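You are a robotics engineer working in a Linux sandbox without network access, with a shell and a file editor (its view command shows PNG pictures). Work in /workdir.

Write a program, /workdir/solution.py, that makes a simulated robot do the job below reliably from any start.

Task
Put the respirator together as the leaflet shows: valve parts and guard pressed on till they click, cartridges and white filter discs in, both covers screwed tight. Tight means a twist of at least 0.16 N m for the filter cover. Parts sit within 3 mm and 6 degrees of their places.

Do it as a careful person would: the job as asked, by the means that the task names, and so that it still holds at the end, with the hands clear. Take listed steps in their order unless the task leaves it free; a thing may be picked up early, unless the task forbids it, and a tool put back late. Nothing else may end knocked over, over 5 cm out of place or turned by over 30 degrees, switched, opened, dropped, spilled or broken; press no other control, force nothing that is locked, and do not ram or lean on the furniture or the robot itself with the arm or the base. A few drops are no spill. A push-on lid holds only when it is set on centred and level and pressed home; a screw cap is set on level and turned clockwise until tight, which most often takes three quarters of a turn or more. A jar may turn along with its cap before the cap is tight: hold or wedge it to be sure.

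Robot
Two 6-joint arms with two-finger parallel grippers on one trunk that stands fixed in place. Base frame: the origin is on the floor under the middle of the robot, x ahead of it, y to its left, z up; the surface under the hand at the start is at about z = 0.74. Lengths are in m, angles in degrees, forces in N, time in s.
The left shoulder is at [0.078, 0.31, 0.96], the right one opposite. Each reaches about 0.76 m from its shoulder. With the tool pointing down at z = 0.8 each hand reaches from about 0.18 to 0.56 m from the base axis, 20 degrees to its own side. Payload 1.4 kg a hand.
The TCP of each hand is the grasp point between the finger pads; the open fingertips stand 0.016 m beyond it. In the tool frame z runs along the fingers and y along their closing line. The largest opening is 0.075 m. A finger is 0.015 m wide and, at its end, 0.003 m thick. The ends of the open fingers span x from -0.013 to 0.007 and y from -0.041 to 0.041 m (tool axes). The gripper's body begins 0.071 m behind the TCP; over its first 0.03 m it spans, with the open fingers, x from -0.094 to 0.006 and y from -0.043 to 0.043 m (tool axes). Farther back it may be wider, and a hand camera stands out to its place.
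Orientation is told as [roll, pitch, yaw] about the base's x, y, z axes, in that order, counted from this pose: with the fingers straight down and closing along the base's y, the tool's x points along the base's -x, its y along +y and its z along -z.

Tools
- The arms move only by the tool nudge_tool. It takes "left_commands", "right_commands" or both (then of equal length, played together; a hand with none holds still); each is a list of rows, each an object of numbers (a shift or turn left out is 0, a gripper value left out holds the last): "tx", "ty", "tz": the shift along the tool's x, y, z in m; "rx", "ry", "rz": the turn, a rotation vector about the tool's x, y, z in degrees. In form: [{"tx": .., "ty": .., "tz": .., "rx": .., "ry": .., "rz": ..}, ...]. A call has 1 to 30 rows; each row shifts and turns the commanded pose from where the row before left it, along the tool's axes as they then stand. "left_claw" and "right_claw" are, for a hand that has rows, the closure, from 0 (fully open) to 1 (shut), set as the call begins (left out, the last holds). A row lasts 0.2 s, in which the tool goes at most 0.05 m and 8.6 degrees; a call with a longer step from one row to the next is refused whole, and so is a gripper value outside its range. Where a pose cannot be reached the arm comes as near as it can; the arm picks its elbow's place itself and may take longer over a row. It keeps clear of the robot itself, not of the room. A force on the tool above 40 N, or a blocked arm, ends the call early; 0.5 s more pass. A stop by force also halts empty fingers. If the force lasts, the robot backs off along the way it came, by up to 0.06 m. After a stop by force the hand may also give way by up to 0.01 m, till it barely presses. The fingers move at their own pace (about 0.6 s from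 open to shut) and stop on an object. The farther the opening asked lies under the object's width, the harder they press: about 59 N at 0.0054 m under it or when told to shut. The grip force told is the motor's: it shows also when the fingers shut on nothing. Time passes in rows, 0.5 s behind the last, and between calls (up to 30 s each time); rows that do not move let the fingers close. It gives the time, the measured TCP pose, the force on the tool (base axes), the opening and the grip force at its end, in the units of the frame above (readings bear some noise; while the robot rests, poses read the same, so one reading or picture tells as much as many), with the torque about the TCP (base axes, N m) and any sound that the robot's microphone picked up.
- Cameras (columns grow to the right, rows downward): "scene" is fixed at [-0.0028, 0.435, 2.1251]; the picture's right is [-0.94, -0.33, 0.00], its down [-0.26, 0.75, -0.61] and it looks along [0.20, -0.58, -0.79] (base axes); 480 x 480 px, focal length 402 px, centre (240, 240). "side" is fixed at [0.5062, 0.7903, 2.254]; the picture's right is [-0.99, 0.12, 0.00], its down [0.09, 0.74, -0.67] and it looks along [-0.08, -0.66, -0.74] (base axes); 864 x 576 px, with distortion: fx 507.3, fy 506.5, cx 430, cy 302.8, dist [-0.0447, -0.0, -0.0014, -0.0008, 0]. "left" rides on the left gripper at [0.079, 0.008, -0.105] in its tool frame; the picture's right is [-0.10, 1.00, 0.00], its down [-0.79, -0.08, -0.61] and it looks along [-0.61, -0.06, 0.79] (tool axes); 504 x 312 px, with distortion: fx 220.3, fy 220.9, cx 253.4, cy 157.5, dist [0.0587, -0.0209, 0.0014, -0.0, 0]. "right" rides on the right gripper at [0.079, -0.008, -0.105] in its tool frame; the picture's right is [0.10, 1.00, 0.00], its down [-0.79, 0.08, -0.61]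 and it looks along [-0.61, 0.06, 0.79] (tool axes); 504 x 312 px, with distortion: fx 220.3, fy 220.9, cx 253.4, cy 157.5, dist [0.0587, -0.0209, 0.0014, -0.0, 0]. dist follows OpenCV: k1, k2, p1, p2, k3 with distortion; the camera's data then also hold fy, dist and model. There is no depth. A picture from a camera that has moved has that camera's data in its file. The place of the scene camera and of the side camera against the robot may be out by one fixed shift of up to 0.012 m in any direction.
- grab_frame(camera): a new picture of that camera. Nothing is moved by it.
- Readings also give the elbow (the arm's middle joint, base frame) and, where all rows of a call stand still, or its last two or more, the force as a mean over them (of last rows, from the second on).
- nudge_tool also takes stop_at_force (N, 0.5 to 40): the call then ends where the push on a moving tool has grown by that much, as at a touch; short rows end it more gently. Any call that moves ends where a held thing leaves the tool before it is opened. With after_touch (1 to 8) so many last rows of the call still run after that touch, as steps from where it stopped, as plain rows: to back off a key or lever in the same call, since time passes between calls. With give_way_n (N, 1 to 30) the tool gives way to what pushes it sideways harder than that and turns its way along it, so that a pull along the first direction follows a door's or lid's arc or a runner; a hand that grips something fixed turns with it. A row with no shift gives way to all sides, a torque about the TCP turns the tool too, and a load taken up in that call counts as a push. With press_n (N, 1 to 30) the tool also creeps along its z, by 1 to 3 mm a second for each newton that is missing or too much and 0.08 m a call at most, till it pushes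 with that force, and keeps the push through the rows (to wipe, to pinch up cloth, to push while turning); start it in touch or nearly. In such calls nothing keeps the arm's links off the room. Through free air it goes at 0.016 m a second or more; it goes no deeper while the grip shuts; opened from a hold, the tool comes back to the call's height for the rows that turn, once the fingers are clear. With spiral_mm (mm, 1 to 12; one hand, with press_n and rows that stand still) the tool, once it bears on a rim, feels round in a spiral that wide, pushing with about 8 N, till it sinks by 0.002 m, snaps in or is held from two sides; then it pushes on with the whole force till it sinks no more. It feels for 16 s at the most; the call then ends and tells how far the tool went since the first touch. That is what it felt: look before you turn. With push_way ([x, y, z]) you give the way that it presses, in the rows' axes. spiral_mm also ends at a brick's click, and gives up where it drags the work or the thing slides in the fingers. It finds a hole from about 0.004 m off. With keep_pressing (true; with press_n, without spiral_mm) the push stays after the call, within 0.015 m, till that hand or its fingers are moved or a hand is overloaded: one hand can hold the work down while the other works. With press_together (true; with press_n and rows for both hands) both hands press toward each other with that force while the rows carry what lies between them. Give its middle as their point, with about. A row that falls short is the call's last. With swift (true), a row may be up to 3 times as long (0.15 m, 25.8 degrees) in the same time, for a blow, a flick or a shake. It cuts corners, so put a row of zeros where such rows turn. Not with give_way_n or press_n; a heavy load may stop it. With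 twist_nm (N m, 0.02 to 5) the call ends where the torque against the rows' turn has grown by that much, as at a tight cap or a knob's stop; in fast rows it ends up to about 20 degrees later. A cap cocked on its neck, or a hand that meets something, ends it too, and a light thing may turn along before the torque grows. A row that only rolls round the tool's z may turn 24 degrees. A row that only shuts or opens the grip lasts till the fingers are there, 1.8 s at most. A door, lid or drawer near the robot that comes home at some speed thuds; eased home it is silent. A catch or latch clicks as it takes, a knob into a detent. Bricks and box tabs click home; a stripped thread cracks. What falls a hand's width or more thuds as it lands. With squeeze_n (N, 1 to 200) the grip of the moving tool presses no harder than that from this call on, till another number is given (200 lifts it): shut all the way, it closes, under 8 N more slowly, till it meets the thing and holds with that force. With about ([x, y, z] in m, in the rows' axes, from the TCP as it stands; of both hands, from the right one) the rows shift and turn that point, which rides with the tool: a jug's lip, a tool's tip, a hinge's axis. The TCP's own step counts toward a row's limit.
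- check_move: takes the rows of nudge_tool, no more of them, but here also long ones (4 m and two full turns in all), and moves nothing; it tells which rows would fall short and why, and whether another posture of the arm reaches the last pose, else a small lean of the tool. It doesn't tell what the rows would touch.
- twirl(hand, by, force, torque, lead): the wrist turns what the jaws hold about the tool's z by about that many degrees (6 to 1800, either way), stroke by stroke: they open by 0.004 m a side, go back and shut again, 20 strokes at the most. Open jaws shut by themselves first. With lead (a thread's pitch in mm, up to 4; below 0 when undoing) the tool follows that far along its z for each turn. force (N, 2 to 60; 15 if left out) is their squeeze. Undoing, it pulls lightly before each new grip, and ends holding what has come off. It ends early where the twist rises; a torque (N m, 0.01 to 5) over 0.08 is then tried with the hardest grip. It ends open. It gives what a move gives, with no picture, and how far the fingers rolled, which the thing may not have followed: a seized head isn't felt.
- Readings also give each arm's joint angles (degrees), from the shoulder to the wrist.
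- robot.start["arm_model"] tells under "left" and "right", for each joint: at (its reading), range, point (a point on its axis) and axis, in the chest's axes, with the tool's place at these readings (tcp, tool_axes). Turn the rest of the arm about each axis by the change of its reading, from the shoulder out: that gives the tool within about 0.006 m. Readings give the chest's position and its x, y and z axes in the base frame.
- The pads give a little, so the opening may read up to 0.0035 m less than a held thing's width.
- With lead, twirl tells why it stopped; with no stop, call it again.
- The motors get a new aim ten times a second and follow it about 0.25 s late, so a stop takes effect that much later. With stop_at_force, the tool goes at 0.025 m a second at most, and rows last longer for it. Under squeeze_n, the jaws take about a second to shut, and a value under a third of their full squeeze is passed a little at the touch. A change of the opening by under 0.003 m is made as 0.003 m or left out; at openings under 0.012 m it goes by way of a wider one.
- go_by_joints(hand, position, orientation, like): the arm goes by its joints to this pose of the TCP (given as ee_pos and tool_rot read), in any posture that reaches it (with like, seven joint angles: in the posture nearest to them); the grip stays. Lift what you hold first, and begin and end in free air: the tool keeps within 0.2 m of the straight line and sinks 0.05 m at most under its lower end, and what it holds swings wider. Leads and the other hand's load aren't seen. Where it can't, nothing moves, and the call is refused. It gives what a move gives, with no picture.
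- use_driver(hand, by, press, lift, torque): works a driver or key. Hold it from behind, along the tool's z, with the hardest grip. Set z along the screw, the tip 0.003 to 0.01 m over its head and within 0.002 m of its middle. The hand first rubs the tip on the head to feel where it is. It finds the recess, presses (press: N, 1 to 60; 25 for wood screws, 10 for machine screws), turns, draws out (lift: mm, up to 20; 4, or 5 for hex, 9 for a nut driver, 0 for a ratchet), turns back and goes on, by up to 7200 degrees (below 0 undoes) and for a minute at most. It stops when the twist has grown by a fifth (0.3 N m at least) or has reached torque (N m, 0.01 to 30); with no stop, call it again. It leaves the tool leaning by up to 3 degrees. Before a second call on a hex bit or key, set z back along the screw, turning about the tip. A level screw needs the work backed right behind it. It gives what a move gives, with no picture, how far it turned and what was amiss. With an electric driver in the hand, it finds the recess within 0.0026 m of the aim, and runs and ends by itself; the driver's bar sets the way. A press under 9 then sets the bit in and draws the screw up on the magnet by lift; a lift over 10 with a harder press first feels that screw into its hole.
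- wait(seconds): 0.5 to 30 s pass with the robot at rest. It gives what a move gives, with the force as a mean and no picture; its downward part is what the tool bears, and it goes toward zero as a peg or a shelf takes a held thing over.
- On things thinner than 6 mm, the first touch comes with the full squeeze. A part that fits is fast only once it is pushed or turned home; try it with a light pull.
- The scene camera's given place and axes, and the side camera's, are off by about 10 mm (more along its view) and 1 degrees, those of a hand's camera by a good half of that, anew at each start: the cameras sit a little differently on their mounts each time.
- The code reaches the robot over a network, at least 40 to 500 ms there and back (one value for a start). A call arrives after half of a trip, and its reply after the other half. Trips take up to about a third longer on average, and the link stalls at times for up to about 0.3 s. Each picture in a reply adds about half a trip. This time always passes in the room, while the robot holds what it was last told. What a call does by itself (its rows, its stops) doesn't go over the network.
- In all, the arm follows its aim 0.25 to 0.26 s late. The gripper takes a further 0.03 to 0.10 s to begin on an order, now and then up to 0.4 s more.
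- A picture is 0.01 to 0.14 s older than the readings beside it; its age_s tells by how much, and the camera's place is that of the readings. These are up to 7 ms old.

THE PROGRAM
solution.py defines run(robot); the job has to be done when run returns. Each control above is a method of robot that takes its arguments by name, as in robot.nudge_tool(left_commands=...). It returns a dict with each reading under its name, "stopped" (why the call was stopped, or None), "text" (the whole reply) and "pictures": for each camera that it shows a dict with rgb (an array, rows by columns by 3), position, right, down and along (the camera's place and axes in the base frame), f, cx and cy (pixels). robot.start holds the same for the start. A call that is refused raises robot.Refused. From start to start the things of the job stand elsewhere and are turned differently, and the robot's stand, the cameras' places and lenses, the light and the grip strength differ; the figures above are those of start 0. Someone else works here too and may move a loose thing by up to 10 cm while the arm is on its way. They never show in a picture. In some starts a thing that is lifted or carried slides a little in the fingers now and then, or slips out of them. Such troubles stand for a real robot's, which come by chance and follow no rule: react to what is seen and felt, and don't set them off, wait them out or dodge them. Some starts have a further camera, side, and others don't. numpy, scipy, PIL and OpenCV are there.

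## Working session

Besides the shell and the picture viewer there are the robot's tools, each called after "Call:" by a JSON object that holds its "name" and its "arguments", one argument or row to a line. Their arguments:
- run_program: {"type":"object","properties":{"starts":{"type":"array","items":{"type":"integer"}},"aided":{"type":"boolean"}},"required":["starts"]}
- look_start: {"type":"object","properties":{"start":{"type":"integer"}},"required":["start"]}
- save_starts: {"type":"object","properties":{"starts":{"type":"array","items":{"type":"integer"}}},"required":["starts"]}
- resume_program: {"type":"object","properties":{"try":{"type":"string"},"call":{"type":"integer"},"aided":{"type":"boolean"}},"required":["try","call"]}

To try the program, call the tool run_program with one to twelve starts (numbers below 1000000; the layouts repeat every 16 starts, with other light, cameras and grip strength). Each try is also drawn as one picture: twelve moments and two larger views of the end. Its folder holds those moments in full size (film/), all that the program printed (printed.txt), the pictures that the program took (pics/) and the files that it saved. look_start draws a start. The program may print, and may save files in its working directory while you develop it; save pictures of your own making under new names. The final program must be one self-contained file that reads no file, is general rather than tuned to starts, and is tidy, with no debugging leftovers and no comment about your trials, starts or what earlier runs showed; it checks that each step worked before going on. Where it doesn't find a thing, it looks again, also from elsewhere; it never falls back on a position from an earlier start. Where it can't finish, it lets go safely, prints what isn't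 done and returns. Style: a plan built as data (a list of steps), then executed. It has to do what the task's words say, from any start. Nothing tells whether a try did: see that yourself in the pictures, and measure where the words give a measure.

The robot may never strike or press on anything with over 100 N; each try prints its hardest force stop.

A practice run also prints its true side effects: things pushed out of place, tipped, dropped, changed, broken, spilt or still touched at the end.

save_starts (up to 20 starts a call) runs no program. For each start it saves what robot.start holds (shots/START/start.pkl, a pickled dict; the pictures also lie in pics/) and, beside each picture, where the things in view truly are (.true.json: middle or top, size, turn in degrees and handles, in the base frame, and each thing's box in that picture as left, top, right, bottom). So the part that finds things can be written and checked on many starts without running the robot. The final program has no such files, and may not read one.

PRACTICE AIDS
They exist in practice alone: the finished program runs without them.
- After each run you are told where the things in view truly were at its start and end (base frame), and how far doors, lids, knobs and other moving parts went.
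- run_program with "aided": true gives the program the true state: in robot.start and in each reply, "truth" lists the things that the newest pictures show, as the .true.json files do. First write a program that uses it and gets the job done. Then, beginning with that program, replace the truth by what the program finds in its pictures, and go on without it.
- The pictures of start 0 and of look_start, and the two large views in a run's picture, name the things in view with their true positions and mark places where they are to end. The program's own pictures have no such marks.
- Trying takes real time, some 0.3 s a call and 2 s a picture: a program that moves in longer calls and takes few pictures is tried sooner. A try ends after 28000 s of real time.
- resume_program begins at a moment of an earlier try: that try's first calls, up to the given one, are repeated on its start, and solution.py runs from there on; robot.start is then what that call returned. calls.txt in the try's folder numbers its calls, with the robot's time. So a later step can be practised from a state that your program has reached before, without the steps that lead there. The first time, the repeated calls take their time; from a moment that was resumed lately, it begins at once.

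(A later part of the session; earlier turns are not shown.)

```bash
cd /workdir && cat dev/cam0.py dev/ba.py dev/kfit.py
```

```text
import numpy as np,cv2,pickle
def camR(p): 
    R=np.array([p['right'],p['down'],p['along']]).T
    u,_,v=np.linalg.svd(R); return u@v
def proj(p,X,R=None,t=None):
    R=camR(p) if R is None else R; t=p['position'] if t is None else t
    Y=(np.atleast_2d(X)-t)@R; x=Y[:,0]/Y[:,2];y=Y[:,1]/Y[:,2]
    k1,k2,p1,p2,k3=p.get('dist',np.zeros(5)); r=x*x+y*y; s=1+r*(k1+r*(k2+r*k3))
    return np.c_[p['f']*(x*s+2*p1*x*y+p2*(r+2*x*x))+p['cx'],p.get('fy',p['f'])*(y*s+p1*(r+2*y*y)+2*p2*x*y)+p['cy']],Y[:,2]
def pics(run):
    L=pickle.load(open(f'runs/{run}/log.pkl','rb')); out=[]; last=None
    for e in L:
        n,kw,r=e[:3]
        if 'left_ee_pos' in r: last=r
        if n=='grab_frame': out.append((kw['camera'],r['pictures'][kw['camera']],last))
    T={}
    for e in L:
        for t in e[2].get('truth',[]): T[(t['name'],tuple(t['centre']))]=t
    return out,list(T.values())
"""dev bundle adjustment: free cameras, object poses, shape parameters"""
import sys; sys.path.insert(0,'dev')
from cam0 import *; from kin import *; from lib0 import rpy2R
import json, scipy.sparse as sp, scipy.sparse.linalg as spl
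from scipy.ndimage import map_coordinates, gaussian_filter1d
S0=dict(bl_r=16,bl_t=1.2,bl_k=6.5,bl_h=12,or_r=13.5,or_t=1.2,or_k=6.5,or_h=12,se_r=15,se_z0=7,se_z1=15,gu_r=20,gu_h=34,ca_r=29,ca_h=26,
 wh_r=28.5,wh_h=6,co_r=35,co_h=33,co_i=27,co_hub=7,
 cup_x=48.6,cup_y=6,cup_z=69.6,cup_t=15,cup_f=0,cup_r=32.5,cup_i=30,cup_l=22,neck_r=22,cone=8,
 po_y=-52,po_z=62,po_t=15,po_r=15,po_i=11,po_l=7,po_R=18,
 d_y=-12,d_z=5,d_a=50,d_b=58,d_c=42,n_y=35,n_z=8,n_a=26,n_b=36,n_c=30)
def frame(tx,ty): return rotv(np.radians([tx,0,0]))@rotv(np.radians([0,ty,0]))
def shapes(S):
    S=type('S',(),S); I=np.eye(3); O=np.zeros(3)
    # lathe: (origin,frame,profile[(r,z)],materials per segment, circle vertices, silhouette segments)
    M={}
    M['blue valve disc']=[(O,I,[(0,S.bl_h),(S.bl_k,S.bl_h),(S.bl_k,S.bl_t),(S.bl_r,S.bl_t),(S.bl_r,0),(0,0)],'bbbbb',[1,3,4],[1])]
    M['orange valve disc']=[(O,I,[(0,S.or_h),(S.or_k,S.or_h),(S.or_k,S.or_t),(S.or_r,S.or_t),(S.or_r,0),(0,0)],'ooooo',[1,3,4],[1])]
    M['valve seat']=[(O,I,[(0,S.se_z1),(S.se_r,S.se_z1),(S.se_r,S.se_z0),(0,S.se_z0)],'www',[1,2],[1])]
    M['valve guard']=[(O,I,[(0,S.gu_h),(S.gu_r,S.gu_h),(S.gu_r,0),(0,0)],'kkk',[1,2],[1])]
    M['filter cartridge']=[(O,I,[(0,S.ca_h),(S.ca_r,S.ca_h),(S.ca_r,8),(0,0)],'mmm',[1],[1])]
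    M['white filter disc']=[(O,I,[(0,S.wh_h),(S.wh_r,S.wh_h),(S.wh_r,0),(0,0)],'www',[1,2],[1])]
    M['filter cover']=[(O,I,[(0,S.co_h),(S.co_i,S.co_h),(S.co_r,S.co_h),(S.co_r,0),(0,0)],'xttt',[1,2,3],[2])]
    F=[]
    for s in (1,-1):
        F.append((np.array([s*S.cup_x,S.cup_y,S.cup_z]),frame(S.cup_f,s*S.cup_t),[(0,-15),(S.cup_i,-15),(S.cup_i,0),(S.cup_r,0),(S.cup_r,-S.cup_l),(S.neck_r,-S.cup_l-S.cone),(S.neck_r,-60)],'nnkkkk',[2,3,4],[3,4,5]))
    F.append((np.array([0,S.po_y,S.po_z]),frame(S.po_t,0),[(0,-7),(S.po_i,-7),(S.po_i,0),(S.po_r,0),(S.po_r,-S.po_l),(S.po_R,-S.po_l),(S.po_R,-50)],'nnkkkk',[2,3,5],[3,5]))
    F.append((np.array([0,S.d_y,S.d_z]),np.diag([S.d_a,S.d_b,S.d_c]),None,'d',[],[]))
    F.append((np.array([0,S.n_y,S.n_z]),np.diag([S.n_a,S.n_b,S.n_c]),None,'d',[],[]))
    M['respirator facepiece']=F
    return M
def cast(cam,D,objs,M):
    """nearest hit along rays D (N,3) -> t, material, object index"""
    N=len(D); T=np.full(N,np.inf); mat=np.full(N,'-'); idx=np.full(N,-1)
    for k,(name,Ro,to) in enumerate(objs):
        c0=Ro.T@(cam-to)*1000; d0=D@Ro*1000
        rad=110 if 'face' in name else 55
        near=np.linalg.norm(np.cross(d0,c0),axis=1)/np.linalg.norm(d0,axis=1)<rad
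        if not near.any(): continue
        ii=np.nonzero(near)[0]; d0=d0[ii]
        for o,Fr,prof,ms,_,_ in M[name]:
            Fi=np.linalg.inv(Fr); c=Fi@(c0-o); d=d0@Fi.T
            hits=[]
            with np.errstate(all='ignore'):
              if prof is None:
                a=(d*d).sum(1);b=d@c;e=c@c-1; t=(-b-np.sqrt(b*b-a*e))/a; hits.append((np.where(c0[2]+t*d0[:,2]>0,t,np.nan),ms))
              else:
                for (r0,z0),(r1,z1),m in zip(prof,prof[1:],ms):
                    if abs(z1-z0)<1e-9:
                        t=(z0-c[2])/d[:,2]; r=np.hypot(c[0]+t*d[:,0],c[1]+t*d[:,1]); hits.append((np.where((r-r0)*(r-r1)<=0,t,np.nan),m))
                    else:
                        kk=(r1-r0)/(z1-z0); rc=r0+kk*(c[2]-z0); rd=kk*d[:,2]
                        a=d[:,0]**2+d[:,1]**2-rd*rd; b=d[:,:2]@c[:2]-rc*rd; e=c[:2]@c[:2]-rc*rc; q=np.sqrt(b*b-a*e)
                        for t in ((-b-q)/a,(-b+q)/a):
                            z=c[2]+t*d[:,2]; hits.append((np.where((z-z0)*(z-z1)<=0,t,np.nan),m))
            for t,m in hits:
                w=(t>0)&(t<T[ii]); T[ii[w]]=t[w]; mat[ii[w]]=m; idx[ii[w]]=k
    return T,mat,idx
def points(L,ids):
    """ids rows: lathe, s (profile position) , angle ; ellipsoid: lathe, elev, angle"""
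    X=np.zeros((len(ids),3))
    for j,(o,Fr,prof,*_) in enumerate(L):
        w=ids[:,0]==j; s=ids[w,1]; a=ids[w,2]
        if prof is None: r=np.cos(s); z=np.sin(s)
        else:
            pr=np.array(prof,float); r=np.interp(s,np.arange(len(pr)),pr[:,0]); z=np.interp(s,np.arange(len(pr)),pr[:,1])
        X[w]=np.c_[r*np.cos(a),r*np.sin(a),z]@Fr.T+o
    return X/1000
def samples(L,cb,pxmm):
    ids=[];ids2=[]
    for j,(o,Fr,prof,ms,cs,ss) in enumerate(L):
        c=np.linalg.inv(Fr)@(cb*1000-o)
        if prof is None:
            n=np.linalg.norm(c); e=c/n; u=np.cross(e,[0.1,0.2,1]);u/=np.linalg.norm(u);v=np.cross(e,u)
            for I,da in ((ids,0),(ids2,0.01)):
                a=np.linspace(0,2*np.pi,90,endpoint=False)+da
                P=e/n+np.sqrt(1-1/n**2)*(np.cos(a)[:,None]*u+np.sin(a)[:,None]*v)
                I+=list(np.c_[np.full(90,j),np.arcsin(P[:,2]),np.arctan2(P[:,1],P[:,0])])
            continue
        for i in cs:
            n=int(np.clip(2*np.pi*prof[i][0]*pxmm/3,10,90))
            for a in np.linspace(0,2*np.pi,n,endpoint=False): ids.append((j,i,a)); ids2.append((j,i,a+0.01))
        for i in ss:
            (r0,z0),(r1,z1)=prof[i],prof[i+1]; k=(r1-r0)/(z1-z0); x=(r0+k*(c[2]-z0))/np.hypot(c[0],c[1])
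            if abs(x)>=1: continue
            n=max(1,int(abs(z1-z0)*pxmm/3))
            for sg in (1,-1):
                a=np.arctan2(c[1],c[0])+sg*np.arccos(x)
                for f in (np.arange(n)+.5)/n: ids.append((j,i+f,a)); ids2.append((j,i+f+0.001,a))
    return np.array(ids),np.array(ids2)
def rays(p,U,R):
    K=np.array([[p['f'],0,p['cx']],[0,p['fy'],p['cy']],[0,0,1]])
    x=cv2.undistortPoints(U.reshape(-1,1,2).astype(np.float64),K,p['dist']).reshape(-1,2)
    return np.c_[x,np.ones(len(x))]@R.T
FE={'b':[-1,0,1],'o':[1,-1,0],'t':[-1,.5,.5],'w':[-.3,0,1],'k':[-.33,-.33,-.33],'d':[-1,0,.5],'n':[-.33,-.33,-.33]}
PRI='botwnkdmx-'
def match(v,objs,M,rng,OFF=0.0,dome=True):
    p,R,t=v['p'],v['R'],v['t']; out=[]
    for k,(name,Ro,to) in enumerate(objs):
        if name=='filter cartridge': continue
        y=(to-t)@R
        if y[2]<0.03 or np.hypot(y[0],y[1])/y[2]>1.5: continue
        L=M[name]; ids,ids2=samples(L,Ro.T@(t-to),0.22/y[2])
        X=points(L,ids)@Ro.T+to; U,z=proj(p,X,R,t); U2,_=proj(p,points(L,ids2)@Ro.T+to,R,t)
        n=(U2-U)[:,::-1]*[1,-1]; n/=np.linalg.norm(n,axis=1)[:,None]
        ok=(U[:,0]>4)&(U[:,0]<499)&(U[:,1]>4)&(U[:,1]<307)&(X[:,2]>0.738)
        ok[ok]=~v['mask'][U[ok,1].astype(int),U[ok,0].astype(int)]
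        if ok.sum()<5: continue
        ids,X,U,n=ids[ok],X[ok],U[ok],n[ok]
        T,_,_=cast(t,X-t,objs,M); ok=T>0.992
        if ok.sum()<5: continue
        ids,X,U,n=ids[ok],X[ok],U[ok],n[ok]
        _,ma,ia=cast(t,rays(p,U+0.3*n,R),objs,M); _,mb,ib=cast(t,rays(p,U-0.3*n,R),objs,M)
        ok=(ma!=mb)&((ia==k)|(ib==k))
        if not dome: ok&=ids[:,0]!=3
        if ok.sum()<5: continue
        ids,U,n,ma,mb=ids[ok],U[ok],n[ok],ma[ok],mb[ok]
        W=np.array([np.array(FE[a]) if PRI.index(a)<PRI.index(b) else -np.array(FE[b]) for a,b in zip(ma,mb)]) if 1 else 0
        s=np.arange(-rng-2,rng+2.01,0.25); Q=U[:,None]+s[None,:,None]*n[:,None]-OFF
        C=cv2.remap(v['img'],Q[...,0].astype(np.float32),Q[...,1].astype(np.float32),cv2.INTER_CUBIC,borderMode=cv2.BORDER_REPLICATE)
        G=gaussian_filter1d(C,2.5,axis=1,order=1)*4
        g=(G*W[:,None]).sum(2); g[:,:8]=0; g[:,-8:]=0
        pk=np.zeros_like(g,bool); pk[:,9:-9]=(g[:,9:-9]>g[:,8:-10])&(g[:,9:-9]>=g[:,10:-8])
        sc=np.where(pk,g*np.exp(-0.5*(s/rng)**2),0); j=sc.argmax(1); a=np.arange(len(j)); j=np.clip(j,1,len(s)-2)
        g0,g1,g2=g[a,j-1],g[a,j],g[a,j+1]; d=s[j]+0.25*0.5*(g0-g2)/(g0-2*g1+g2-1e-9)
        ok=sc.max(1)>2.0
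        out.append(dict(k=k,ids=ids[ok],n=n[ok],u=(U+d[:,None]*n)[ok],w=np.clip(g1[ok]/15,0.2,1),mats=np.char.add(ma,mb)[ok]))
    return out
def coarse(v,objs):
    im=v['img']; s=im.sum(2)+30
    F={'blue':(im[...,2]-im[...,0])/s>0.2,'oran':((im[...,0]-im[...,1])/s>0.15)&((im[...,1]-im[...,2])/s>0.1),'filter cov':(im[...,1]-im[...,0])/s>0.17,
       'white':(im[...,2]>0.85*im[...,0])&(s>480),'valve s':(im[...,2]>0.85*im[...,0])&(s>400),'valve g':(s<300),'resp':s<330}
    F={k:cv2.GaussianBlur(np.where(v['mask'],0.3,f).astype(np.float32),(0,0),3) for k,f in F.items()}
    X=[];K=[];SG=[]
    for name,Ro,to in objs:
        for k in F:
            if name.startswith(k):
                r,hh={'blue':(.016,.003),'oran':(.013,.003),'filter cov':(.035,.02),'white':(.028,.005),'valve s':(.015,.013),'valve g':(.02,.02),'resp':(.06,.04)}[k]
                for a in np.arange(8)*np.pi/4:
                    for f,sg in ((.5,1),(1.5,-.5)):
                        X.append(to+Ro@[r*f*np.cos(a),r*f*np.sin(a),hh]);K.append(k);SG.append(sg)
    X=np.array(X);K=np.array(K);SG=np.array(SG); y=(X-v['t'])@v['R']; ok=(y[:,2]>0.03)&(np.hypot(y[:,0],y[:,1])/y[:,2]<1.5); X,K,SG=X[ok],K[ok],SG[ok]
    best=(-1e9,); g=np.arange(-30,31,2); dx,dy=np.meshgrid(g,g)
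    for rz in range(-6,7,2):
        R=v['R']@rotv(np.radians([0,0,rz])); U,_=proj(v['p'],X,R,v['t']); sc=-0.0005*(dx**2+dy**2)
        for u,k,sg in zip(U,K,SG): sc=sc+sg*cv2.remap(F[k],(u[0]+dx).astype(np.float32),(u[1]+dy).astype(np.float32),cv2.INTER_LINEAR,borderValue=0.3)
        j=np.unravel_index(sc.argmax(),sc.shape)
        if sc[j]>best[0]: best=(sc[j],R,dx[j],dy[j])
    _,R,a,b=best; v['R']=R@rotv(np.array([b/260,-a/260,0]))
def load(runs):
    V=[];objs=[]
    for run in runs:
        P,T=pics(run)
        if not objs:
            for t in T:
                if 'board' in t['name'] or 'leaflet' in t['name']: continue
                Ro=rotv(np.radians([0,0,t['yaw']])); objs.append([t['name'],Ro,np.array(t['centre'])-[0,0,t['size'][2]/2]]); 
            tilt=[t['tilt'] for t in T if not('board' in t['name'] or 'leaflet' in t['name'])]
        for h,p,r in P: V.append(dict(h=h,p=p,r=r,R=camR(p),t=p['position'].copy(),img=p['rgb'].astype(np.float32),run=run))
    for h in ('left','right'):
        I=[v['img'] for v in V if v['h']==h]
        if not I: continue
        A=np.array(I); m=(np.percentile(A[...,0],85,axis=0)<135)&(np.percentile(np.abs(A[...,0]-A[...,2]),85,axis=0)<20); m[:100]=0; m=cv2.morphologyEx(m.astype(np.uint8),cv2.MORPH_OPEN,np.ones((3,3),np.uint8)); m[255:]=1; n_,lb=cv2.connectedComponents(m); m=lb==lb[300,250]
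        m=cv2.dilate(m.astype(np.uint8),np.ones((9,9),np.uint8))>0
        for v in V:
            if v['h']==h: v['mask']=m
    return V,objs,tilt
def draw(v,objs,M,sc=3):
    im=cv2.resize((255*(v['p']['rgb']/255)**0.7).astype(np.uint8),None,fx=sc,fy=sc,interpolation=cv2.INTER_CUBIC)
    for m in v['m']:
        name,Ro,to=objs[m['k']]; U,_=proj(v['p'],points(M[name],m['ids'])@Ro.T+to,v['R'],v['t'])
        for u,w in zip(U,m['u']):
            cv2.circle(im,tuple(np.round((w-OFF+.5)*sc-.5).astype(int)),1,(255,0,0),-1); cv2.circle(im,tuple(np.round((u-OFF+.5)*sc-.5).astype(int)),1,(0,255,0),-1)
    return im
OFF=0.0
def solve(sets,S,free,rng,fix_obj=False):
    M=shapes(S); Ms={k:shapes({**S,k:S[k]+0.01}) for k in free}
    rows=[];cols=[];vals=[];res=[];n0=0;off=len(free); pri=[np.full(len(free),1/5.)]; prr=[np.zeros(len(free))]; lay=[]; allr=[]
    for V,objs,tilt,o0 in sets:
        oo=off; off+=6*len(objs); vo=off; off+=6*len(V); lay.append((oo,vo))
        for (name,Ro,to),tl,(_,R0_,t0) in zip(objs,tilt,o0):
            w=np.r_[np.ones(3)/(0.004 if tl else 0.0004),np.ones(2)/(0.3 if tl else 0.003),1/0.008]
            if fix_obj: w=w*100
            pri.append(w); prr.append(np.r_[to-t0,logm(Ro@R0_.T)])
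        for iv,v in enumerate(V):
            pri.append(np.r_[np.ones(3)/0.01,np.ones(3)/0.1]); prr.append(np.r_[v['t']-v['p']['position'],np.zeros(3)])
            v['m']=match(v,objs,M,rng,OFF); v['res']=[]
            for m in v['m']:
                name,Ro,to=objs[m['k']]; Xb=points(M[name],m['ids']); X=Xb@Ro.T+to
                f=lambda X:(proj(v['p'],X,v['R'],v['t'])[0]*m['n']).sum(1)
                f0=f(X); r=f0-(m['u']*m['n']).sum(1); G=np.stack([(f(X+e*1e-6)-f0)/1e-6 for e in np.eye(3)],1)
                w=m['w']/0.6/np.sqrt(1+(r/(0.25*rng))**2); m['r']=r; v['res']+=list(r)
                J=[G,np.cross(X-to,G),-G,-np.cross(X-v['t'],G)]; C=list(range(oo+6*m['k'],oo+6*m['k']+6))+list(range(vo+6*iv,vo+6*iv+6))
                for i,k in enumerate(free):
                    d=points(Ms[k][name],m['ids'])-Xb
                    if len(d) and np.abs(d).max()>0: J.append(((d@Ro.T)*G).sum(1)[:,None]/0.01); C.append(i)
                J=np.hstack(J)*w[:,None]; N=len(r)
                rows.append(np.repeat(np.arange(N)+n0,len(C))); cols.append(np.tile(C,N)); vals.append(J.ravel()); res.append(r*w); n0+=N
            allr+=v['res']
    J=sp.csr_matrix((np.concatenate(vals),(np.concatenate(rows),np.concatenate(cols))),shape=(n0,off)); r=np.concatenate(res)
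    pri=np.concatenate(pri); prr=np.concatenate(prr)
    H=(J.T@J).toarray()+np.diag(pri**2); d=-np.linalg.solve(H,J.T@r+pri**2*prr)
    for i,k in enumerate(free): S[k]+=d[i]
    for (V,objs,tilt,o0),(oo,vo) in zip(sets,lay):
        for k,o in enumerate(objs): e=d[oo+6*k:oo+6*k+6]; o[2]=o[2]+e[:3]; o[1]=rotv(e[3:])@o[1]
        for k,v in enumerate(V): e=d[vo+6*k:vo+6*k+6]; v['t']=v['t']+e[:3]; v['R']=rotv(e[3:])@v['R']
    print('rng',rng,'n',n0,'med',np.median(np.abs(allr)).round(3),flush=True)
    return H
import sys; sys.path.insert(0,'dev')
from ba import *
from scipy.optimize import least_squares
np.set_printoptions(precision=2,suppress=True,linewidth=200)
sets,S=pickle.load(open('dev/ba2.pkl','rb'))
for V,objs,_,_ in sets:
  for h in ('right','left'):
    W=[v for v in V if v['h']==h and np.median(np.abs(v['res']))<0.33 and v['run'].startswith('007')]
    Q=[];MR=[];Mt=[]
    for v in W:
        r=v['r']; p=np.array(r[h+'_ee_pos']);R=rpy2R(r[h+'_tool_rot']); Q.append(ik(h,p,R,qread(r,h)))
        MR.append(R.T@camR(v['p'])); Mt.append(R.T@(v['p']['position']-p))
    mR=Rot.from_matrix(MR).mean().as_matrix(); mt=np.mean(Mt,0)
    print(W[0]['run'],h,len(W),'mount',mt*1000,np.std(Mt,0)*1000,np.round(mR.T,4).tolist())
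    def res(x,mode):
        out=[]
        for v,q in zip(W,Q):
            qq=q+x[:6]
            p,R=fk(h,qq); Rc=R@rotv(x[9:12])@mR; t=p+R@(mt+x[6:9])
            # error measured at the TCP
            e=logm(v['R']@Rc.T); l=mR.T@(-mt)
            out.append(np.r_[1000*((v['t']+v['R']@l)-(t+Rc@l)),np.degrees(e)*3])
        return np.r_[np.ravel(out),x[:6]*5,x[6:9]*50,x[9:12]*30]
    if h=='right' and V is sets[0][0]:
        for q,e in zip(Q,res(np.zeros(12),0)[:-12].reshape(-1,6)): print(np.degrees(q).round(0),e[:3],e[3:]/3)
    s=least_squares(res,np.zeros(12),args=(0,)); e=s.fun[:-12].reshape(-1,6)
    print('  joints',np.degrees(s.x[:6]),'mount',s.x[6:9]*1000,np.degrees(s.x[9:12]),'rms',e[:,:3].std(0),e[:,3:].std(0)/3)
```

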